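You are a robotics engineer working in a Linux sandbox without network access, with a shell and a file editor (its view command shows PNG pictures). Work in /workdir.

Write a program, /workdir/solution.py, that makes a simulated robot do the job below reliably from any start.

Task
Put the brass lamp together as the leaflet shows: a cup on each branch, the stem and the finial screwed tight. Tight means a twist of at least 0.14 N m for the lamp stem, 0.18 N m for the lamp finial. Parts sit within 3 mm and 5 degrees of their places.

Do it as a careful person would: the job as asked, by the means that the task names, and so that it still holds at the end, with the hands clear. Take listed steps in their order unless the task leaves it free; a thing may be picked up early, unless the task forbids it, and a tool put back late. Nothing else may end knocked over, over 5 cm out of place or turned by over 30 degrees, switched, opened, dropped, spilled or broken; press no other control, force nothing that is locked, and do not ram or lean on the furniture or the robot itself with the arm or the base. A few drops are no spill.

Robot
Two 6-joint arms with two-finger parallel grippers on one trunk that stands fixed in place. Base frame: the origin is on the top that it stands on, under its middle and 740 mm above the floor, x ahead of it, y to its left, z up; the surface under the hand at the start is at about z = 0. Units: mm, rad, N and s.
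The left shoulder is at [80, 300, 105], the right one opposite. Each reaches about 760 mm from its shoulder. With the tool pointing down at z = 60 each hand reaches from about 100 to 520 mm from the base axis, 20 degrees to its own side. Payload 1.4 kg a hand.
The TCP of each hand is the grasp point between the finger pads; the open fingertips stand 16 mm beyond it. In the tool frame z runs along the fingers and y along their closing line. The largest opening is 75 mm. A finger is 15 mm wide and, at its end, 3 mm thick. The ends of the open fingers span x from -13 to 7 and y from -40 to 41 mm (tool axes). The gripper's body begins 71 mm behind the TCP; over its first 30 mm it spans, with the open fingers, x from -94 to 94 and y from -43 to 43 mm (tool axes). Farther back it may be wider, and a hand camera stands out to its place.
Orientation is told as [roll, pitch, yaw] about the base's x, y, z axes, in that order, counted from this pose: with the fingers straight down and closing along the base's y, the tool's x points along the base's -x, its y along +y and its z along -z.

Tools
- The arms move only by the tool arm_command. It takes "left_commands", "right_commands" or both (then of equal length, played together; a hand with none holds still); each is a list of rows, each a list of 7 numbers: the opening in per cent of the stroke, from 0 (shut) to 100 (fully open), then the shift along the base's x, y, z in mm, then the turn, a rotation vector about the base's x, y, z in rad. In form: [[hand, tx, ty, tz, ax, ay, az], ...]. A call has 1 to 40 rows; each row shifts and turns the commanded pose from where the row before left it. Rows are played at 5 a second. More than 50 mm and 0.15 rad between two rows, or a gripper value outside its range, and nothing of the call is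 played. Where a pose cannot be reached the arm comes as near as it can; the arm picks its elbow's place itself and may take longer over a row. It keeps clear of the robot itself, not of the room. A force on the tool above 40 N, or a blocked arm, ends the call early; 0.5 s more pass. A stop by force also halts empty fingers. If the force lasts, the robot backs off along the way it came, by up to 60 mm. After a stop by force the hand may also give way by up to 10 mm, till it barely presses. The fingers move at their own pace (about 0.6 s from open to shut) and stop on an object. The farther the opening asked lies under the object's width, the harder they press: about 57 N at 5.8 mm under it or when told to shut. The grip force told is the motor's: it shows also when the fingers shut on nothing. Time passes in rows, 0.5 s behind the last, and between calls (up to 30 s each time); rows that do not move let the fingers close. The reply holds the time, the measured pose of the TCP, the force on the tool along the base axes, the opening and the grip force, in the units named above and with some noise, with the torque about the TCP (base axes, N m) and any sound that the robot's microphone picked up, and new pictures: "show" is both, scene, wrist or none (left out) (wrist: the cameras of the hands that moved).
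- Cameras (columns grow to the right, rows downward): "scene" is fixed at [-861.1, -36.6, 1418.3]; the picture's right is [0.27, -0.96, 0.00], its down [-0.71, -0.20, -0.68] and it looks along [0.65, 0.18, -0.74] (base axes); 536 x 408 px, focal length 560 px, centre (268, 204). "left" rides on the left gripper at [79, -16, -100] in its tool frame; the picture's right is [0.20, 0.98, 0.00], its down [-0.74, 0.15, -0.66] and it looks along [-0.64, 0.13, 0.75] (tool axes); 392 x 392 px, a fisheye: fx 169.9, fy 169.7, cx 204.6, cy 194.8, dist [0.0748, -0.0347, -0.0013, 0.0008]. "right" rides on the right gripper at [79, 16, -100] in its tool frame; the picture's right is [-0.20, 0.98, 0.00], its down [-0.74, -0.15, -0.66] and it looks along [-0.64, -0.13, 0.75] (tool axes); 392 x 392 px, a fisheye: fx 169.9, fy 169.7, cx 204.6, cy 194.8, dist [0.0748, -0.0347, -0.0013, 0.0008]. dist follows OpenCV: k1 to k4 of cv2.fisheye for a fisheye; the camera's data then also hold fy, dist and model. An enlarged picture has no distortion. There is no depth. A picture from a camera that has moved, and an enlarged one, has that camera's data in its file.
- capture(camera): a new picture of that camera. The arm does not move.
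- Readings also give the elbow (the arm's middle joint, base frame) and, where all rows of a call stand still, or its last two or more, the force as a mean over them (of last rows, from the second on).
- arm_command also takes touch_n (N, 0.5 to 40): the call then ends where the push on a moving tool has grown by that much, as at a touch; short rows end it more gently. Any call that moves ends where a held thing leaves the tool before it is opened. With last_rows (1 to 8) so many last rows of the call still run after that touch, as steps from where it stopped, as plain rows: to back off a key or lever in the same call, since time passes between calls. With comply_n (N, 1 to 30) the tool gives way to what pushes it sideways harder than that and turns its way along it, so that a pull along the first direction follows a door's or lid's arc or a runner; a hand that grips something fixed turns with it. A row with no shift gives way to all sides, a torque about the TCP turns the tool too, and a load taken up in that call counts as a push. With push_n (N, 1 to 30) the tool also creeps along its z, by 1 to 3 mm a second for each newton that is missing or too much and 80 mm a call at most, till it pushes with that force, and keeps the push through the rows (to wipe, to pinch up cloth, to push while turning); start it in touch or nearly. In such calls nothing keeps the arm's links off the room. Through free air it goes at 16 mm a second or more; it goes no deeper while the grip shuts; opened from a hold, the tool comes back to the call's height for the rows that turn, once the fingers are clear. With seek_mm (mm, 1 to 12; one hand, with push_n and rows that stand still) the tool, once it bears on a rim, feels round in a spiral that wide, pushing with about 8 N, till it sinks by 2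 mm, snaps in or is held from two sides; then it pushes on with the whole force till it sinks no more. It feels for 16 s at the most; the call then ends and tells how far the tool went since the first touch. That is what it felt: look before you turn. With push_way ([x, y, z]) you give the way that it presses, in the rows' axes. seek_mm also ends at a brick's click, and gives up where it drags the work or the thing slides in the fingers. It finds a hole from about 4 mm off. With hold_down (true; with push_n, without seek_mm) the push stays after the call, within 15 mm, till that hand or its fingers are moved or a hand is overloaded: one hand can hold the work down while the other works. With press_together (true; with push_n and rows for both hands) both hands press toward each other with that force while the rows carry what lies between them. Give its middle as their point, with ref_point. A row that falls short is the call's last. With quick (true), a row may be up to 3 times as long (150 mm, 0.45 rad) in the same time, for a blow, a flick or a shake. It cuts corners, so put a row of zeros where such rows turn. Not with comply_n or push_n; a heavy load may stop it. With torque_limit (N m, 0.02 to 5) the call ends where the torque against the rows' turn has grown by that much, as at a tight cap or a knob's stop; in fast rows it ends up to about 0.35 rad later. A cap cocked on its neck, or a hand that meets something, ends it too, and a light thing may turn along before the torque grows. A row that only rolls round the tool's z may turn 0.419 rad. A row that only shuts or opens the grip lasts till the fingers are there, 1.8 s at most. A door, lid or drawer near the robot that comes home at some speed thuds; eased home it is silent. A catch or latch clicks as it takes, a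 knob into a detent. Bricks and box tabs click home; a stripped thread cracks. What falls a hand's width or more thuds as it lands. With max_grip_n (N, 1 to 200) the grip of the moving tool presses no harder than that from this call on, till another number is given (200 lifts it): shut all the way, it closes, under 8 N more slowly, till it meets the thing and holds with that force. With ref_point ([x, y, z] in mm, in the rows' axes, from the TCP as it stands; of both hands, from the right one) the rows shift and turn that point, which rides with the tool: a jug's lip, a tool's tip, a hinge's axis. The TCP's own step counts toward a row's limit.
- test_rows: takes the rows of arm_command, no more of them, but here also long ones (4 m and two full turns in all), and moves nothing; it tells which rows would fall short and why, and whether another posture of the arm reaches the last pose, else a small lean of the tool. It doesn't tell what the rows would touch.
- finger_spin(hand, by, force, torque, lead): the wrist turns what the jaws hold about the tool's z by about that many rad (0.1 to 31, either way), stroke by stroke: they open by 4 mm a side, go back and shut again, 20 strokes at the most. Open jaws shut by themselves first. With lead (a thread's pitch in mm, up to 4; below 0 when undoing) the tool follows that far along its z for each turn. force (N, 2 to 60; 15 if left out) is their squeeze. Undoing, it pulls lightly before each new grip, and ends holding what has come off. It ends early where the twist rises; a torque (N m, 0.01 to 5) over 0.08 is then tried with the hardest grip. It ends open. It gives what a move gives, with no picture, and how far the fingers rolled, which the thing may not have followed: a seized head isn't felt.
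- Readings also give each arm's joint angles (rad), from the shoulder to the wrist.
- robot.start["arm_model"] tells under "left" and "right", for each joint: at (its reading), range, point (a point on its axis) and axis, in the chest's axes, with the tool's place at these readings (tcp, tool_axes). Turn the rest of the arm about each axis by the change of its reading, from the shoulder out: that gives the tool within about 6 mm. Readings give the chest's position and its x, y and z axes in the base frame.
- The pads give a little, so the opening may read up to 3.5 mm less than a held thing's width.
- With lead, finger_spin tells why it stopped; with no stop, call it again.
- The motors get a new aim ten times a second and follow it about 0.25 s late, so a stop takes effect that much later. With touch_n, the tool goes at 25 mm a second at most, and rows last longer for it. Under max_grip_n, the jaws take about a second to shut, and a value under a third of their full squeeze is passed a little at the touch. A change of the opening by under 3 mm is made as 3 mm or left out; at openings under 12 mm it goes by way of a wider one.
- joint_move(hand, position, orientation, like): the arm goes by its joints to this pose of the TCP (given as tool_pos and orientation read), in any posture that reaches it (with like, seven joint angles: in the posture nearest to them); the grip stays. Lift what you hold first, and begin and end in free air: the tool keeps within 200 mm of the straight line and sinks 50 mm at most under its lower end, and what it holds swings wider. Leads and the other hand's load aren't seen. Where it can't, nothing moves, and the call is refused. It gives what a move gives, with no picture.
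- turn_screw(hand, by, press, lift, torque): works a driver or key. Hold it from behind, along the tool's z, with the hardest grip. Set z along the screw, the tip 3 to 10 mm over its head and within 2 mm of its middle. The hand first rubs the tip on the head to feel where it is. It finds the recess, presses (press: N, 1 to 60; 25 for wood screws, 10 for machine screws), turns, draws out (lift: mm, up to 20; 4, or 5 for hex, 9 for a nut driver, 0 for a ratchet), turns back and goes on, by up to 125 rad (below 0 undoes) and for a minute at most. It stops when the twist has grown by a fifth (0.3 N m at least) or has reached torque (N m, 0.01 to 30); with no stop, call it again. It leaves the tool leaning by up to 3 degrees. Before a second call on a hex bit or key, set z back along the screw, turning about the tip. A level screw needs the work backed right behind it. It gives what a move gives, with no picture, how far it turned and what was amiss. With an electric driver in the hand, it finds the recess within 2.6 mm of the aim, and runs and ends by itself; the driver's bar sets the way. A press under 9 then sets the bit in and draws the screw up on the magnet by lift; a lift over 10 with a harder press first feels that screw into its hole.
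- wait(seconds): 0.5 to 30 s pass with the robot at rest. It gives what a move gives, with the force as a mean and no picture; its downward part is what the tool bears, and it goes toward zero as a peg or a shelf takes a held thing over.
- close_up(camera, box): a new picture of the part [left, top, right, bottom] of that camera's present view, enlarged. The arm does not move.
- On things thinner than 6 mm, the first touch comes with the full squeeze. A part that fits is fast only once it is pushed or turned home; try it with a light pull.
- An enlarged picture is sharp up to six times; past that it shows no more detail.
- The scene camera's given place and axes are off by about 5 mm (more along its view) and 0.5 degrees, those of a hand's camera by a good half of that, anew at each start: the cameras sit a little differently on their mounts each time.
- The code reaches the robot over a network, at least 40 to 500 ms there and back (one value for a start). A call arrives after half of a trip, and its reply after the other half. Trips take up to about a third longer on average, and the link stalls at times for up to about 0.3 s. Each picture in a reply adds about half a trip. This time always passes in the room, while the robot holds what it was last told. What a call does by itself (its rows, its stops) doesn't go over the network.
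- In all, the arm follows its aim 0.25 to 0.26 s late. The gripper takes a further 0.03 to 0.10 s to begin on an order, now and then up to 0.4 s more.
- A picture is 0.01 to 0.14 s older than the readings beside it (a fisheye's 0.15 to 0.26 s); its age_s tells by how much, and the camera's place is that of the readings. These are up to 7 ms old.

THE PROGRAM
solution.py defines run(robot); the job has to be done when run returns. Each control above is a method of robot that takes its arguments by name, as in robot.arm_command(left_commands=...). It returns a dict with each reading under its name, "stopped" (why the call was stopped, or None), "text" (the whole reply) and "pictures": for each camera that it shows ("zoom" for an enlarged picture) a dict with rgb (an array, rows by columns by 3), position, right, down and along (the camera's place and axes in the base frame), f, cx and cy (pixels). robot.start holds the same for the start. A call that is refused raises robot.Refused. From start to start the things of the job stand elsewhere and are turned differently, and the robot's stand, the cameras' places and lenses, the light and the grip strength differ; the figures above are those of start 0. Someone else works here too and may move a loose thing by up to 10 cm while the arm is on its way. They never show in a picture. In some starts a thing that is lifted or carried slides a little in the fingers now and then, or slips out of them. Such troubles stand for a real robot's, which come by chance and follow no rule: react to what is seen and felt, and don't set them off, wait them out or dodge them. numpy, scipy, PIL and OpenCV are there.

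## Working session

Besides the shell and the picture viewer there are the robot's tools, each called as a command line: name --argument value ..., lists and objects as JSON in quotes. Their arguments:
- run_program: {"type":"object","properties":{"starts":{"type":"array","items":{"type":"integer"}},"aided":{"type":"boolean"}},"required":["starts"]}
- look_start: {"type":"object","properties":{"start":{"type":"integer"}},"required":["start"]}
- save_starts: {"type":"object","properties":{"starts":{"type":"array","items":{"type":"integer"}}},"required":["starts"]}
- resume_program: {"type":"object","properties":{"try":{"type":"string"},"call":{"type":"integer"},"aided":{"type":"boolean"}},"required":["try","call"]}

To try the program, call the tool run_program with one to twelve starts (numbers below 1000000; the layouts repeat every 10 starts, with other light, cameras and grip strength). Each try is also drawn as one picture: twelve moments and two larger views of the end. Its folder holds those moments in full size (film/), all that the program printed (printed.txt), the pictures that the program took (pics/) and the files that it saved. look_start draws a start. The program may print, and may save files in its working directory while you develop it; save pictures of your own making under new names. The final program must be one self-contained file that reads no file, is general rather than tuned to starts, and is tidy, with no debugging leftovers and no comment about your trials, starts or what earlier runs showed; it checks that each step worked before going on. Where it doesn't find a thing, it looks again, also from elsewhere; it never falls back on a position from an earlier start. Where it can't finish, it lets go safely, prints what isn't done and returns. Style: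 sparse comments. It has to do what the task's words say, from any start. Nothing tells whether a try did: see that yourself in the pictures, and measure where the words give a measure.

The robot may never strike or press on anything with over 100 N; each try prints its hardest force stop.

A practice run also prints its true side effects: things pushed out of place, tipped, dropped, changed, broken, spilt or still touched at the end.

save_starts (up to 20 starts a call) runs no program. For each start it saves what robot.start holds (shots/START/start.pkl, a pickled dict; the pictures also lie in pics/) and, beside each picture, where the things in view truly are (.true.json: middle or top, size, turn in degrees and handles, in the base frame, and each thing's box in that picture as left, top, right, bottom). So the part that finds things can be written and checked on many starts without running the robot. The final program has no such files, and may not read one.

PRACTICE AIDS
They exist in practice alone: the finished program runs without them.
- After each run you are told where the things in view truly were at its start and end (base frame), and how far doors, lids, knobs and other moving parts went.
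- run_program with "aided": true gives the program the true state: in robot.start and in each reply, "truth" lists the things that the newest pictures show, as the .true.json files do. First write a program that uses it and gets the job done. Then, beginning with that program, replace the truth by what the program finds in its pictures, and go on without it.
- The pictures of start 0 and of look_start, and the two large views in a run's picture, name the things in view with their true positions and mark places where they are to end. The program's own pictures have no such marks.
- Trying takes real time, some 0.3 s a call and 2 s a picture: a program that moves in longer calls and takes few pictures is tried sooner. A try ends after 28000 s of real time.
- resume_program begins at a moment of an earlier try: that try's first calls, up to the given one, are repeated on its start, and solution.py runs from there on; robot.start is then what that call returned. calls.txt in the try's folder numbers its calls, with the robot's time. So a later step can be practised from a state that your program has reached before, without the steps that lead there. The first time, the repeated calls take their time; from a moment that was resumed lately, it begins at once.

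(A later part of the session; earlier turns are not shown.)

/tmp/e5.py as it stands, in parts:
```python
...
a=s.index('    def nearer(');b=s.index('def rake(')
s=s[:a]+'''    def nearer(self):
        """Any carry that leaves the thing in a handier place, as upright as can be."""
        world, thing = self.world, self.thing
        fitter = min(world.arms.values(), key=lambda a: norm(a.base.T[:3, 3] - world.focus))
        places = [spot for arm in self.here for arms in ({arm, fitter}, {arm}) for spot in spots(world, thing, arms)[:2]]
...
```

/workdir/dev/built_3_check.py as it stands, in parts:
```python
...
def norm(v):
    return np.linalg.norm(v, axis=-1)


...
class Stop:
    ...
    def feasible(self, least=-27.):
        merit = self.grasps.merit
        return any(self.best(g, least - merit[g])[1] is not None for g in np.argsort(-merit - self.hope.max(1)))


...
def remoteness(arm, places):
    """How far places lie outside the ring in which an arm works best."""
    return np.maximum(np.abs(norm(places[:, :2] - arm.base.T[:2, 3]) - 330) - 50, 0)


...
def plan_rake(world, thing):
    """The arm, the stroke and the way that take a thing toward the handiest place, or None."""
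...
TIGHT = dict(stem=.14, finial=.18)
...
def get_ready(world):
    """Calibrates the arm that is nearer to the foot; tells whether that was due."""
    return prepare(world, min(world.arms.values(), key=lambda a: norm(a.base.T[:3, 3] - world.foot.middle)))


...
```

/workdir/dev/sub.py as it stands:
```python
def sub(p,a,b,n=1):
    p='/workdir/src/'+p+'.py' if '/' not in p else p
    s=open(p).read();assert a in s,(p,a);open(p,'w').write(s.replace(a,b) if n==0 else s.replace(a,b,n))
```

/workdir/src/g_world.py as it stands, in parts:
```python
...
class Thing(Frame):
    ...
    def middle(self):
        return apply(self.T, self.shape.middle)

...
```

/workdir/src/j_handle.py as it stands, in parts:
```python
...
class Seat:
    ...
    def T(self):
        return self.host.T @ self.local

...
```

```bash
cd /workdir; ls runs | tail -32; for s in 222 224 227; do ls runs/052_start$s; done; cat runs/052_start222/printed.txt; cat runs/052_start227/printed.txt;  cat runs/052_start224/printed.txt
```

```text
049_start187
049_start188
049_start189
049_start196
050_start200
050_start201
050_start202
050_start203
050_start204
050_start205
050_start206
050_start207
050_start208
050_start209
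051_start210
051_start211
051_start213
051_start214
051_start216
051_start217
051_start218
051_start219
052_start220
052_start221
052_start222
052_start223
052_start224
052_start225
052_start226
052_start227
052_start228
052_start229
calls.txt
film
film.png
pics
printed.txt
solution.py
calls.txt
film
film.png
pics
printed.txt
solution.py
calls.txt
film
film.png
pics
printed.txt
solution.py
Trouble: something is in the way
Trouble: stopped in row 4 (left hand): the held thing left the tool; the commanded pose is now the measured one
Trouble: the finial is out of reach
Trouble: the finial is out of reach
Trouble: the finial is out of reach
Trouble: the finial is out of reach
Trouble: the finial is out of reach
Trouble: the finial is out of reach
Trouble: the finial is out of reach
Trouble: the finial is out of reach
Trouble: the finial is out of reach
Trouble: the finial is out of reach
Trouble: the finial is out of reach
Trouble: a branch is not to be found
Trouble: a branch is not to be found
Trouble: a branch is not to be found
Trouble: a branch is not to be found
Trouble: a branch is not to be found
Trouble: a branch is not to be found
Not done: 1 x branch not fitted, 1 x cup not fitted, 1 x finial not fitted.
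Trouble: the branch has moved
Trouble: stopped in row 6 (left hand): the held thing left the tool; the commanded pose is now the measured one
Trouble: stopped in row 7 (left hand): the held thing left the tool; the commanded pose is now the measured one
The lamp is assembled.
Trouble: the cup is not where it was
The lamp is assembled.
```

```bash
cd /workdir; cat src/i_grasps.py
```

```text
# ---------------------------------------------------------------- choosing grasps

# where a part may be pinched: point, closing line, width, how far the faces reach round the point, merit
PINCHES = dict(
    branch=[((0, 0, 39), EY, 5.6, 5, 6), ((21, 0, 39), EY, 5.6, 3, 2), ((76.3, 0, 24), EY, 5.6, 3, -2),
            ((76.3, 0, 24), EX, 7.4, 2, -3), ((0, 0, 22), EX, 13.7, 2.5, -1),
            ((21, 0, 39.3), EZ, 7.4, 2, -2), ((59, 0, 11.8), EZ, 7.3, 2.5, -2)]
    + [((76.3, 0, 36), rz(a * DEG) @ EX, 22, 0, -abs(a) / 20) for a in (-60, -30, 0, 30, 60, 90)]
    + [((76.3, 0, 43.5), rz(a * DEG) @ EX, 7.1, .5, -5) for a in range(0, 180, 45)],
    cup=[((0, 0, 28.5), EY, 45.5, 3, 4), ((0, 0, 3), EY, 23.8, 2, -6)],
    dish=[((0, 0, 6), EY, 59, 3, 4)],
    spacer=[((0, 0, 11), EY, 35.8, 3, 4), ((8, 0, 11), EZ, 22, 2, -3)],
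    bowl=[((0, 0, 16), EY, 22, 2, 4)],
    stem=[((0, 0, 46), EY, 29, 2, 4), ((0, 0, 74), EY, 27.8, 1, 0), ((0, 0, 6), EY, 32, 2, -4), ((0, 0, 100), EY, 7, 1, -9)],
    finial=[((0, 0, 8), EY, 26, 2, 4), ((0, 0, 32), EY, 23.6, 1, 1), ((0, 0, 29), EZ, 58, 1, -7)],
)
# where on the pads: point in the tool's frame, its distance from their edges, merit
PADS = (((0, 0, 4), 7.3, 2), ((2, 0, 9), 5.3, 1), ((-2, 0, 9), 5.3, .7), ((3.5, 0, 12.3), 3.5, -1), ((-3.5, 0, 12.3), 3.5, -1.3),
        ((4, 0, 14.3), 1.7, -4))
SPINS = np.array([pose(rz(a)) for a in np.arange(0, 360, 10) * DEG])
SKEWS = np.array([-12, 12, -24, 24]) * DEG
CORNERS = np.array([(7.3, 0, 16, 1), (-7.3, 0, 16, 1), (-92, 0, -50, 1)])
PLAY = 16.


class Grasps:
    """Tool poses G in a part's frame that pinch it."""

    def __init__(self, kind, G, width, merit, flat, taken=False):
        self.kind, self.taken = kind, taken
        self.G, self.width, self.merit, self.flat = map(np.array, (G, width, merit, flat))


def grasps_of(kind):
    rows, tree = [], TREES[kind]
    for point, closing, width, slack, merit in PINCHES[kind]:
        balls = hand_balls(width + 7, np.array([79, 0, -100]))
        for line in (closing, -closing) if kind == 'branch' or closing is EZ else (closing,):
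            for a in np.arange(0, 360, 5 if closing[0] == 1 else 10) * DEG:
                ahead = rot(line * a) @ (EX if closing is EZ else EZ)
                R = np.c_[np.cross(line, ahead), line, ahead]
                shown = R[:, 0] @ (SHAPES[kind].middle - point) > 15
                for pad, edge, bonus in PADS:
                    G = pose(R, point - R @ pad)
                    b = moved(G, balls)
                    if (tree.query(b[:, :3], distance_upper_bound=40)[0] - b[:, 3]).min() > 2.5:
                        rows.append((G, width, merit + bonus + 1.5 * shown - 4 * max(4.3 - edge - slack, 0), slack >= 1))
    return Grasps(kind, *zip(*rows))


GRASPS = {kind: grasps_of(kind) for kind in PINCHES}


def backed(T, distance):
    """Tool poses drawn back from a part, between straight up and along the fingers."""
    up = EZ - T[..., :3, 1] * T[..., 2:3, 1]
    B = T.copy()
    B[..., :3, 3] += distance * unit(.8 * up - T[..., :3, 2])
    return B


def raised(T, height):
    return shift(z=height) @ T


class Stop:
    """The ways an arm can come to a part at the pose T with open fingers, and lift it by rise.

    tools[g, s] is grasp g in its variant s: spun about a round part, or askew on one that will turn into line."""

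    def __init__(self, space, grasps, T, rise, askew=False):
        self.space, self.arm, self.grasps, self.T, self.rise = space, space.arm, grasps, T, rise
        kind = grasps.kind
        if kind != 'branch':
            T = T @ pose(rz(heading(T[2, :2]))) @ SPINS
        tools = T.reshape(-1, 4, 4) @ grasps.G[:, None]
        turns = [np.zeros(3)]
        if askew and (kind == 'branch' or kind in ('stem', 'finial') and abs(self.T[2, 2]) < .5):
            turns += [a * axis for a in SKEWS for axis in ([EZ, self.T[:3, 0]] if kind == 'branch' else [EZ])]
        axes = np.repeat(turns, tools.shape[1], 0)
        self.skew = norm(axes)
        pinch = tools[..., :3, :] @ [0, 0, 9, 1]
        tools = np.array([pose(rot(turn)) @ tools for turn in turns])
        tools[..., :3, 3] += pinch - tools[..., :3, :] @ [0, 0, 9, 1]
        tools = np.concatenate(tools, 1)
        self.tools, self.hope, self.known = tools, np.full(tools.shape[:2], -np.inf), {}
        lowest = (tools[..., 2, :] @ CORNERS.T).min(-1) - np.abs(tools[..., 2, 1]) * (grasps.width[:, None] + PLAY) / 2
        bulk = np.minimum(tools[..., 2, :] @ [-44, 0, -120, 1] - 36, tools[..., 2, :] @ np.r_[self.arm.mount[:3, 3] + [6, 0, -7], 1] - 18)
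        aligns = (self.skew == 0) | grasps.flat[:, None] & (np.abs((tools[..., :3, 1] * unit(axes)).sum(-1)) < .5)
        may = np.nonzero((lowest > -1) & (bulk > 0) & aligns)
        room = np.full(len(may[0]), 9.)
        for way in (lambda t: raised(t, rise), lambda t: backed(t, 30), lambda t: t):
            may, room = tuple(k[room > .05] for k in may), room[room > .05]
            q = self.arm.joints(way(tools[may]), 0)
            room = np.minimum(room, leeway(q))
        self.hope[may] = np.where(room > .05, 16 * np.minimum(room, .25) - 8 * np.abs(tools[may][:, 2, 1]) - 1.5 * np.abs(q[:, 4] - 1.57)
                                  - .6 * np.abs(q[:, 5]) - 18 * self.skew[may[1]] - .15 * np.maximum(20 - bulk[may], 0), -np.inf)
        lever = np.cross(apply(self.T, CENTRES[kind]) - tools[..., :3, :] @ [0, 0, 9, 1], EZ)
        self.hope -= 150 * np.maximum(.01 * MASS[kind] * np.abs((lever * tools[..., :3, 1]).sum(-1)) - .05, 0)
        for F in space.failed:
            apart = 3 - (tools[..., :3, :3] * F[:3, :3]).sum((-1, -2))
            self.hope -= (6 * np.exp(-apart / .12) + 3 * np.exp(-apart / .8)) * (norm(tools[..., :3, 3] - F[:3, 3]) < 30)
        for G in [G for blamed, G in space.blamed if blamed == kind and not grasps.taken]:
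            apart = 3 - (grasps.G[:, :3, :3] * G[:3, :3]).sum((1, 2)) + (norm(grasps.G[:, :3, 3] - G[:3, 3]) / 25) ** 2
            self.hope -= 2.5 * np.exp(-apart / .8)[:, None]

    def opening(self, g, s):
        return min(self.grasps.width[g] + PLAY + 30 * self.skew[s], STROKE)

    def gap(self, g, s):
        if (g, s) not in self.known:
            T, opening = self.tools[g, s], self.opening(g, s)
            way = np.array([T, backed(T, 10), backed(T, 30), raised(T, self.rise)])
            balls = moved(inv(self.T) @ way[:3], hand_balls(opening, self.arm.mount[:3, 3]))
            gap = (TREES[self.grasps.kind].query(balls[..., :3], distance_upper_bound=30)[0] - balls[..., 3]).min() * 1.5
            gap = max(gap, 6) if self.grasps.taken else gap
            for part in (way[:1], way[2:]):
                if gap > 2.5:
                    q = self.arm.joints(part)
                    gap = min(gap, self.space.clearance(q, opening, far=10).min()) if leeway(q).min() > .03 else 0
            self.known[g, s] = gap
        return self.known[g, s]

    def best(self, g, least=-np.inf):
        """The score and the variant that suit grasp g best."""
        top, variant = least, None
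        for s in np.argsort(-self.hope[g])[:24]:
            if self.hope[g, s] + 7 <= top + .5 or self.hope[g, s] == -np.inf:
                break
            gap = self.gap(g, s)
            if gap > 2.5 and self.hope[g, s] + .7 * gap > top:
                top, variant = self.hope[g, s] + .7 * gap, s
        return top, variant

    def feasible(self, least=-27.):
        merit = self.grasps.merit
        return any(self.best(g, least - merit[g])[1] is not None for g in np.argsort(-merit - self.hope.max(1)))


class InHand:
    """Stands for the first stop when the thing is held already."""

    def __init__(self, arm):
        self.arm, self.hope = arm, np.zeros((1, 1))
        self.grasps = Grasps(arm.held.kind, [inv(arm.held.local)], [arm.width], [6], [False], True)

    def best(self, g, least):
        return 7, 0


class Leg:
    """One carry: the grasp g that serves best at both stops, with its variants i and j."""

    def __init__(self, first, second, least=-20.):
        self.first, self.second, self.arm, self.score, self.g = first, second, first.arm, least, None
        merit = first.grasps.merit
        onward = second.hope.max(1) + 0 * merit
        hope = merit + first.hope.max(1) + onward
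        for g in np.argsort(-hope):
            if hope[g] + 14 <= self.score + 1:
                break
            a, i = first.best(g, self.score - merit[g] - onward[g] - 7)
            if i is not None:
                b, j = second.best(g, self.score - merit[g] - a)
                if j is not None:
                    self.score, self.g, self.i, self.j = merit[g] + a + b, g, i, j

    def __bool__(self):
        return self.g is not None
```

```bash
cd /workdir; for d in runs/04[2-9]_start*2 runs/03*_start*2; do [ -f $d/trace.txt ] && { echo == $d; grep -aE "rake|carry.*(finial|stem)|Trouble" $d/trace.txt | cut -c1-200 | head -20; }; done; grep -l "rake" runs/0[34]*/trace.txt
```

```text
== runs/044_start142
#193 rake [[  0.03   0.36   0.93 815.72]
#202 rake [[  0.15   0.48   0.87 801.55]
#211 rake [[  0.02   0.63   0.78 767.71]
#523 Trouble: stopped in row 5 (left hand): the held thing left the tool; the commanded pose is now the measured one
#693 carry left stem [692. 359.  14.] to [120. -80.   0.] False 17.0 29.0
#718 carry left stem [121. -80.  70.] to [391. 164. 109.] True 25.7 29.0
#930 Trouble: the bowl is not where it was
#977 carry left finial [720. 282.  12.] to [351. 500.  14.] False 10.4 58.0
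#1002 carry left finial [381. 501.  12.] to [391. 163. 239.] True 24.8 26.0
== runs/044_start152
#107 rake [[  0.15   0.43   0.89 808.79]
#116 rake [[  0.16   0.47   0.87 801.96]
#126 rake [[  0.18   0.56   0.81 783.71]
#543 carry left stem [689. 349.  14.] to [120. -80.   0.] False 17.2 29.0
#569 carry left stem [121. -80.  70.] to [387. 156. 109.] True 25.6 29.0
#821 carry left finial [730. 276.  12.] to [114. -35.  14.] False 9.8 58.0
#848 carry left finial [101. -60.  12.] to [387. 156. 239.] True 25.3 26.0
== runs/048_start172
#125 rake [[  0.03   0.36   0.93 812.68]
#129 rake [[  0.03   0.36   0.93 814.29]
#138 rake [[  0.03   0.5    0.87 795.87]
#147 rake [[  0.19   0.6    0.78 775.13]
#570 carry left stem [689. 357.  14.] to [80.  5. 16.] False 16.7 29.0
#598 carry left stem [140.  41.  14.] to [389. 161. 109.] True 24.6 29.0
#864 carry left finial [722. 281.  12.] to [311. 440.  14.] False 10.5 58.0
#890 carry left finial [341. 441.  12.] to [388. 161. 238.] True 25.6 26.0
== runs/049_start182
#71 rake [[  0.03   0.36   0.93 814.05]
#80 rake [[  0.17   0.52   0.84 794.65]
#483 carry left stem [689. 351.  14.] to [120. -80.   0.] False 17.2 29.0
#509 carry left stem [121. -80.  70.] to [387. 157. 109.] True 25.6 29.0
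#754 carry left finial [734. 275.  12.] to [291. 420.  14.] False 10.6 58.0
#780 carry left finial [320. 421.  12.] to [387. 157. 239.] True 25.5 26.0
== runs/036_start62
#69 rake [[  0.15   0.43   0.89 808.48]
#78 rake [[  0.16   0.47   0.87 802.72]
#87 rake [[  0.19   0.6    0.78 774.42]
#498 carry left stem [689. 352.  14.] to [80.  5. 16.] False 17.1 29.0
#523 carry left stem [140.  41.  14.] to [388. 158. 109.] True 24.3 29.0
#696 Trouble: the spacer has moved
#705 Trouble: the spacer is not where it was
#792 carry left finial [723. 282.  12.] to [311. 540.  14.] False 10.4 58.0
#818 carry left finial [340. 540.  12.] to [389. 158. 238.] True 25.3 26.0
== runs/038_start102
#67 rake [[  0.15   0.43   0.89 808.92]
#76 rake [[  0.16   0.48   0.87 803.5 ]
#85 rake [[  0.18   0.6    0.78 774.06]
#486 carry left stem [690. 355.  14.] to [  60. -115.   16.] False 16.2 29.0
#513 carry left stem [120. -80.  14.] to [332. 100. 109.] True 23.8 29.0
#760 carry left finial [723. 284.  12.] to [169. -40.  14.] False 10.7 58.0
#785 carry left finial [139. -41.  12.] to [333. 100. 238.] True 21.7 26.0
== runs/038_start112
#128 Trouble: the hand camera does not see the foot
#226 Trouble: the hand camera does not see the foot
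#324 Trouble: the hand camera does not see the foot
#422 Trouble: the hand camera does not see the foot
#460 rake [[  0.13   0.43   0.89 807.11]
#556 Trouble: the hand camera does not see the foot
#558 rake [[  0.13   0.43   0.89 807.1 ]
#645 Trouble: the hand camera does not see the foot
#647 rake [[  0.15   0.43   0.89 810.23]
#734 Trouble: the hand camera does not see the foot
#736 rake [[  0.15   0.43   0.89 809.58]
#823 Trouble: the hand camera does not see the foot
#825 rake [[  0.15   0.43   0.89 808.59]
#910 rake [[  0.15   0.43   0.89 808.44]
#926 rake [[  0.15   0.43   0.89 810.29]
#942 rake [[  0.16   0.47   0.87 801.91]
#958 rake [[ -0.23  -0.34   0.91 793.72]
#963 rake [[  0.04   0.36   0.93 813.59]
#969 rake [[ -0.23  -0.34   0.91 795.23]
#974 rake [[  0.04   0.36   0.93 811.96]
== runs/039_start112
#125 rake [[  0.02   0.36   0.93 812.27]
#130 rake [[  0.02   0.36   0.93 812.04]
#141 rake [[  0.14   0.48   0.87 802.2 ]
#145 rake [[  0.14   0.48   0.87 800.32]
#156 rake [[  0.16   0.57   0.81 786.17]
#166 carry left finial [742. 289.  12.] to [129. -60.  14.] False 5.2 58.0
#198 Trouble: the branch has moved
#270 Trouble: the branch has moved
#276 Trouble: the branch has moved
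#366 Trouble: the branch has moved
#415 Trouble: the branch has moved
#487 Trouble: the cup has moved
#539 Trouble: the cup has moved
#627 Trouble: the cup has moved
#673 Trouble: the cup has moved
#717 Trouble: the cup does not sit right
#755 carry left stem [696. 361.  14.] to [280. 400.   0.] False 16.4 29.0
#762 Trouble: the stem has moved
#775 carry left stem [689. 360.  12.] to [280. 400.   0.] False 16.9 29.0
#801 carry left stem [281. 402.  70.] to [396. 164. 109.] True 25.3 29.0
runs/036_start62/trace.txt
runs/036_start65/trace.txt
runs/038_start102/trace.txt
runs/038_start105/trace.txt
runs/038_start107/trace.txt
runs/038_start112/trace.txt
runs/038_start115/trace.txt
runs/039_start112/trace.txt
runs/040_start114/trace.txt
runs/040_start122/trace.txt
runs/040_start125/trace.txt
runs/041_start124/trace.txt
runs/041_start132/trace.txt
runs/041_start135/trace.txt
runs/042_start124/trace.txt
runs/042_start131/trace.txt
runs/042_start134/trace.txt
runs/044_start142/trace.txt
runs/044_start152/trace.txt
runs/044_start154/trace.txt
runs/044_start155/trace.txt
runs/048_start172/trace.txt
runs/048_start174/trace.txt
runs/048_start175/trace.txt
runs/049_start182/trace.txt
runs/049_start184/trace.txt
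runs/049_start185/trace.txt
```

```bash
cd /workdir; cat dev/dry.py; cat dev/build.py; cat dev/sol_full.py
```

```text
exec(open("lib.py").read());exec(open("sim.py").read().split("if __name__")[0].replace("from lib import *",""))
import sys
def search(w,k):pass
def review(w):pass
def prepare(w,a):a.calibrated=True
def carry(w,t,leg,seat=None):
    T=leg.second.tools[leg.g,leg.j]@inv(leg.first.grasps.G[leg.g]);leg.arm.calibrated=True
    out.append('%s%s%s%s:%.0f'%('' if leg.arm.side=='left' else 'R',t.kind[:3],'' if seat else '(%d,%d>%d,%d,%d,z%d)'%(*t.middle[:2],*T[:2,3],angle(T[:3,2],EZ)/DEG,apply(T,t.shape.hull)[:,2].min()),'' if abs(leg.first.grasps.width[leg.g]-PINCHES[t.kind][0][2])<.1 else '[%d]'%leg.first.grasps.width[leg.g],leg.score))
    t.moves+=1
    if seat:t.reset(seat.host,seat.local,spread(1,1));t.seat=seat;seat.part=t
    else:
        if all(abs(T[2,2]-r[2,2])>.02 for r in RESTS[t.kind]):T=pose(rz(heading(T[:3,2])),T[:3,3]*[1,1,0])@RESTS[t.kind][2 if t.kind=='cup' else 0]
        t.reset(None,T,spread(1,1))
class Raked(Trouble):pass
def travel(w,a,q):
    t=w.rk;out.append('RAKE');t.reset(None,shift(*(-25*unit((t.middle-a.base.T[:3,3])*[1,1,0])))@t.T,spread(1,1));raise Raked('')
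_rake=rake
def rake(w,t):w.rk=t;_rake(w,t)
def make_room(*a):pass
def screw(w,a,t,tool,width,arc):out.append('%s arc%d w%d'%(a.side[0],arc/DEG,width))
def trace(*a):
    if a[0]=='rake':out.append('catch%.0f tilt%.0f %s %d'%(a[2],angle(a[1][:3,2],-EZ)/DEG,a[3][0],a[4]))
def recover(w):pass
Fake.Refused=KeyError
def dry_world(n):
    w=fake_world(n);w.edges=np.array([[1,0,-900],[-1,0,-100],[0,1,-750],[0,-1,-500.]]);w.edges=np.vstack([w.edges,np.r_[-w.planes[0][:2],-w.planes[0][3]+200]])
    w.arms['left'].calibrated=True
    for a in w.arms.values():a.errors[12:15]=[BX,0,0];a.errors[3]=BX/240
    return w
BX=0
if __name__=='__main__':
  for n in sys.argv[1:]:
    if n[0]=='b':BX=float(n[1:]);continue
    w=dry_world(int(n[0]));out=[];t0=time.time()
    if 'u' in n:
        for k in('cup','dish'):
            t=loose(w,k)[0];t.reset(None,shift(*t.middle*[1,1,0])@RESTS[k][1],spread(1,1))
    keep_at(w,clear_round_foot,20);out.append('|%.0fs'%(time.time()-t0));keep_at(w,next_step,50)
    print(n,lacking(w),'%.0fs'%(time.time()-t0),*out,flush=True)
import glob,re,sys
parts=[open(f).read().strip('\n') for f in sorted(glob.glob('/workdir/src/[a-z]_*.py'))]
text='\n\n\n'.join(parts)+'\n'
text=re.sub(r'^ *trace\(.*\n','',text,flags=re.M)
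compile(text,'solution','exec')
out=sys.argv[1] if len(sys.argv)>1 else '/workdir/solution.py'
open(out,'w').write(text);print(len(text.split('\n')),'lines ->',out)
import sys;sys.path.insert(0,'/workdir/dev')
import harness as H
from harness import *
run=guarded(H.full)
```

```bash
cd /workdir/dev; cp -r ../src src_bak11; cat > t_e.py <<'EOF'
from sub import sub
sub('k_plan','''class Options:
''','''def worth_raking(world, thing, stops):
    """Tells whether a part that rolls lies so far out that a poor pinch could send it out of reach."""
    far = thing.kind in TIGHT and min(remoteness(arm, thing.middle[None])[0] for arm in world.arms.values()) > 250
    return far and len(world.raked) < 10 and not any(stop.feasible(-3) for stop in stops) and bool(plan_rake(world, thing))


class Options:
''')
sub('k_plan','''            self.here = {arm: stop for arm, stop in self.here.items() if stop.feasible()}
''','''            self.here = {arm: stop for arm, stop in self.here.items() if stop.feasible()}
            if self.here and worth_raking(world, thing, self.here.values()):
                self.here = {}
''')
sub('l_find','''        return True
    for arm in [a for a in world.arms.values() if a.calibrated and not a.held and norm(a.base.T[:3, 3] - thing.middle) < 650][:1]:
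''','''        return True
    if not world.held:
        get_ready(world)
    for arm in [a for a in world.arms.values() if a.calibrated and not a.held and norm(a.base.T[:3, 3] - thing.middle) < 650][:1]:
''')
sub('j_handle','(twists > need).sum() > 6','(twists > need).sum() > 4')
EOF
python t_e.py
(timeout 560 python dry.py b0 2 b-10 2 > /tmp/d1.txt 2>&1 &  timeout 560 python dry.py b10 2 b0 5 > /tmp/d2.txt 2>&1 & timeout 560 python dry.py b0 4 7 > /tmp/d3.txt 2>&1 & wait); cat /tmp/d1.txt /tmp/d2.txt /tmp/d3.txt; nproc
```

```text
Trouble: 
Trouble: 
Trouble: 
Trouble: 
2 [] 32s catch3 tilt69 l 177 RAKE catch8 tilt60 l 177 RAKE catch11 tilt51 l 177 RAKE catch12 tilt60 l -153 catch12 tilt60 l -153 RAKE |9s bra:30 bra:28 bra[22]:23 bra[22]:21 bra(796,356>242,558,7,z0):7 bra:28 cup:28 cup:28 cup:27 cup:25 cup:20 ste(690,349>240,520,0,z0):16 ste:26 l arc130 w29 dis:21 spa:22 bow:23 fin(706,270>271,580,92,z0)[58]:11 fin:25 l arc110 w26
Trouble: 
Trouble: 
Trouble: 
Trouble: 
Trouble: 
2 [] 37s catch2 tilt69 l 177 RAKE catch6 tilt66 l 177 RAKE catch10 tilt57 l 177 RAKE catch11 tilt60 l -153 RAKE catch5 tilt66 l -176 RAKE |8s bra:30 bra:28 bra[22]:23 bra[22]:21 bra(771,354>258,542,7,z0):11 bra:28 cup:28 cup:28 cup:27 cup:25 cup:20 ste(690,349>240,520,0,z0):14 ste:26 l arc130 w29 dis:22 spa:22 bow:23 fin(706,270>271,580,92,z0)[58]:11 fin:25 l arc110 w26
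Trouble: 
Trouble: 
Trouble: 
2 [] 38s catch4 tilt69 l 177 RAKE catch9 tilt60 l 177 RAKE catch11 tilt51 l 177 RAKE |7s bra:30 bra:28 bra:25 bra[22]:22 bra(796,356>242,558,7,z0):10 bra:28 cup:28 cup:27 cup:27 cup:25 cup:20 ste(690,349>240,520,0,z0):17 ste:26 l arc130 w29 dis:21 spa:22 bow:23 fin(731,269>271,580,92,z0)[58]:10 fin:25 l arc110 w26
Trouble: 
Trouble: 
Trouble: 
5 [] 30s catch2 tilt60 l -176 RAKE catch4 tilt60 l -176 RAKE catch8 tilt60 l -176 RAKE |8s bra:28 bra:28 bra[22]:22 bra[22]:21 bra[22]:19 cup:28 cup:28 cup:27 cup:26 cup:25 ste:17 l arc119 w29 dis:22 spa:21 bow:23 fin(725,349>305,594,92,z0):10 fin:21 l arc100 w26
4 [] 56s |4s bra:27 bra:27 bra:24 bra[22]:22 bra[22]:17 cup:28 cup:28 cup:27 cup:26 cup(490,37>280,580,0,z0):15 cup:28 ste:19 l arc130 w29 dis:18 spa:22 bow:23 fin(663,269>174,25,92,z0):19 fin:25 l arc110 w26
7 [] 25s |4s bra:30 bra:28 bra:23 bra:23 bra:18 cup:28 cup:28 cup:27 cup:27 cup:25 ste(586,306>374,459,91,z0):25 ste:24 l arc119 w29 dis:22 spa(479,132>260,580,0,z0):22 spa:22 bow:23 fin:20 l arc100 w26
2
```

```bash
cd /workdir; cat src/h_moves.py
```

```text
# ---------------------------------------------------------------- moving about

FOLDED = ((-.5, 1.75, 1.3, np.pi / 2, 0), (-.75, 1.9, 1.45, np.pi / 2, 0))


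class Trouble(Exception):
    """A step did not work."""


def must(stopped):
    if stopped:
        raise Trouble(stopped)


def travel(world, arm, goal):
    """Takes the arm to the joint readings goal on a free path; a folded arm swings round high up."""
    cargo = cargo_of(arm.held, arm.held.local) if arm.held else None
    space, opening = Space(world, arm), max(arm.opening, arm.width)
    folded = [min(norm(np.array(FOLDED) - q[1:])) < .15 for q in (arm.q, goal)]
    via = np.r_[goal[0], arm.q[1:]] if folded[0] else np.r_[arm.q[0], goal[1:]]
    for space.shy in (0, 12, 25):
        path = None
        if any(folded) and abs(goal[0] - arm.q[0]) > .5 and space.clearance(via, opening, cargo)[0] > 20:
            legs = [find_path(space, a, b, opening, cargo) for a, b in ((arm.q, via), (via, goal))]
            path = legs[0] + legs[1][1:] if all(legs) else None
        path = path or find_path(space, arm.q, goal, opening, cargo)
        if path is None:
            break
        poses = arm.course(path[1:])
        if arm.accepts(poses):
            return must(arm.play(poses, rest=1))
        trace('refused path', space.shy)
    raise Trouble('no free path')


def viewpoints(world, arm, target, distance, margin, height):
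    """Joint readings from which the camera sees the target past the fingers."""
    rng, poses = world.rng, []
    for _ in range(200):
        R = rz(heading(target - arm.base.T[:3, 3]) + rng.normal() * .7) @ ry(-rng.uniform(0, 1.2)) @ rz(rng.uniform(-1.9, 1.9)) @ DOWN
        ray = unit([rng.uniform(-.4, .15), rng.uniform(-.3, .3), 1])
        poses.append(pose(R, target - R @ (arm.mount[:3, 3] + ray * rng.uniform(*distance))))
    q = arm.joints(np.array(poses))
    q = q[leeway(q) > .08]
    balls = arm.balls(q, arm.opening)[:, :2 * len(FINGER) + len(PALM) + 9]
    q = q[(balls[..., 2] - balls[..., 3]).min(1) > height]
    return q[Space(world, arm).clearance(q, arm.opening, far=margin + 5) > margin] if len(q) else q


def go_to_any(world, arm, choices):
    for q in choices[:4]:
        try:
            travel(world, arm, q)
            return True
        except Trouble:
            pass
    return False


def calibrate(world, arm):
    """Looks at the foot from varied postures to learn the arm's errors; begins anew if the foot has been moved."""
    foot, saved, seen, good = world.foot, world.belief.save(), [arm.q], 0
    for n in range(20):
        q = viewpoints(world, arm, foot.middle, *(((200, 330), 45, 100) if good < 2 else ((170, 300), 25, 80)))
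        if not len(q):
            continue
        sights = apply(foot.T, SURFACE['foot'][::40])
        hidden = np.array([Balls(b).hides(world.camera.T[:3, 3], sights).mean() for b in arm.balls(q, arm.opening)])
        if go_to_any(world, arm, q[np.argsort(.45 * norm(q - arm.q) - cdist(q, seen).min(1) + 3 * hidden * (good % 4 == 0))]):
            seen.append(arm.q)
            before = foot.T
            if not world.look(None, foot, least=.5)[0] and follow_foot(world) and foot.moved_from(before) > 3:
                world.belief.restore(saved)
                follow_foot(world)
                saved, good = world.belief.save(), 0
            good += world.look(arm, foot, least=.55 - .015 * max(n - 2 * good - 3, 0))[0]
        if good == 10:
            break
    if good < 7:
        world.belief.restore(saved)
        raise Trouble('the hand camera does not see the foot')
    arm.calibrated = True
    trace('calibrated', arm.side, good, arm.errors[:12] / DEG, arm.errors[12:15], untwist(inv(arm.told_base) @ arm.base.T) / [1, 1, 1, DEG, DEG, DEG])


def prepare(world, arm):
    """Calibrates an arm before its first work; tells whether that was due."""
    if arm.calibrated:
        return False
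    make_room(world, arm, world.foot.middle)
    calibrate(world, arm)
    return True


def crowding(balls, place):
    """How near, seen from above, the raised parts of an arm come to a place."""
    return np.where(balls[..., 2] > 190, norm(balls[..., :2] - place[:2]) - balls[..., 3], 999).min(-1)


def hiding(world, balls):
    """How much of the space round the lamp these balls hide from the scene camera."""
    sights = world.focus + np.random.default_rng(0).normal(size=(60, 3)) * [70, 70, 40]
    return Balls(balls).hides(world.camera.T[:3, 3], sights).mean()


def park(world, arm, least=0., places=()):
    """Folds an arm up out of the way of the lamp and these places, swung round by at least least."""
    q = np.array([(a, *rest) for a in np.arange(-120, 121, 15) * DEG for rest in FOLDED])
    q = q[(Space(world, arm).clearance(q, arm.opening, far=45) > 40) & (np.abs(q[:, 0] - arm.q[0]) >= least)]
    balls = arm.balls(q, arm.opening)
    busy = np.array([world.focus, world.other(arm).base.T[:3, 3] / 3 + [150, 0, 0]])
    room = norm(balls[:, :, None, :2] - busy[:, :2]).min((1, 2))
    cost = [hiding(world, b) for b in balls] - np.minimum(room, 300) / 200 + .3 * np.abs(q[:, 0])
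    cost -= .15 * (np.abs(q - arm.q).max(1) < .1)
    for place in places:
        cost += 3 * np.maximum(1 - crowding(balls, place) / 150, 0)
    if len(q) and np.abs(arm.q - q[np.argmin(cost)]).max() > .1:
        go_to_any(world, arm, q[np.argsort(cost)])


def make_room(world, arm, *places):
    """Parks the other arm if it is near these places or hides the lamp."""
    other = world.other(arm)
    way = np.vstack([beads(arm.base.T[:3, 3], p, 50) for p in places])
    balls = other.balls(other.q, other.width)
    near = cdist(balls[:2 * len(FINGER) + len(PALM), :2], way[:, :2]).min() < 200 or min(crowding(balls, p) for p in places) < 120
    if near or hiding(world, balls) > .3:
        park(world, other, places=places)


def settle(arm, goal, tolerance=.5, tries=4):
    """Brings the tool to the true pose goal in short, slow steps."""
    miss = np.inf
    for _ in range(tries):
        must(arm.glide(goal, mm=2.5, rad=.03, trust=.7))
        before, miss = miss, norm(arm.T[:3, 3] - goal[:3, 3])
        if miss < tolerance:
            break
        if miss > max(before, 5):
            raise Trouble('something is in the way')
```

```bash
cd /workdir; python dev/build.py dev/built_5.py && cp dev/built_5.py solution.py && diff dev/built_4.py solution.py; python -m pyflakes solution.py 2>/dev/null | head
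```

```text
2663 lines -> dev/built_5.py
1774c1774
<     return (twists > need).sum() > 6 or (twists > need + .1).sum() > 1
---
>     return (twists > need).sum() > 4 or (twists > need + .1).sum() > 1
1876a1877,1882
> def worth_raking(world, thing, stops):
>     """Tells whether a part that rolls lies so far out that a poor pinch could send it out of reach."""
>     far = thing.kind in TIGHT and min(remoteness(arm, thing.middle[None])[0] for arm in world.arms.values()) > 250
>     return far and len(world.raked) < 10 and not any(stop.feasible(-3) for stop in stops) and bool(plan_rake(world, thing))
> 
> 
1888a1895,1896
>             if self.here and worth_raking(world, thing, self.here.values()):
>                 self.here = {}
2332a2341,2342
>     if not world.held:
>         get_ready(world)
```

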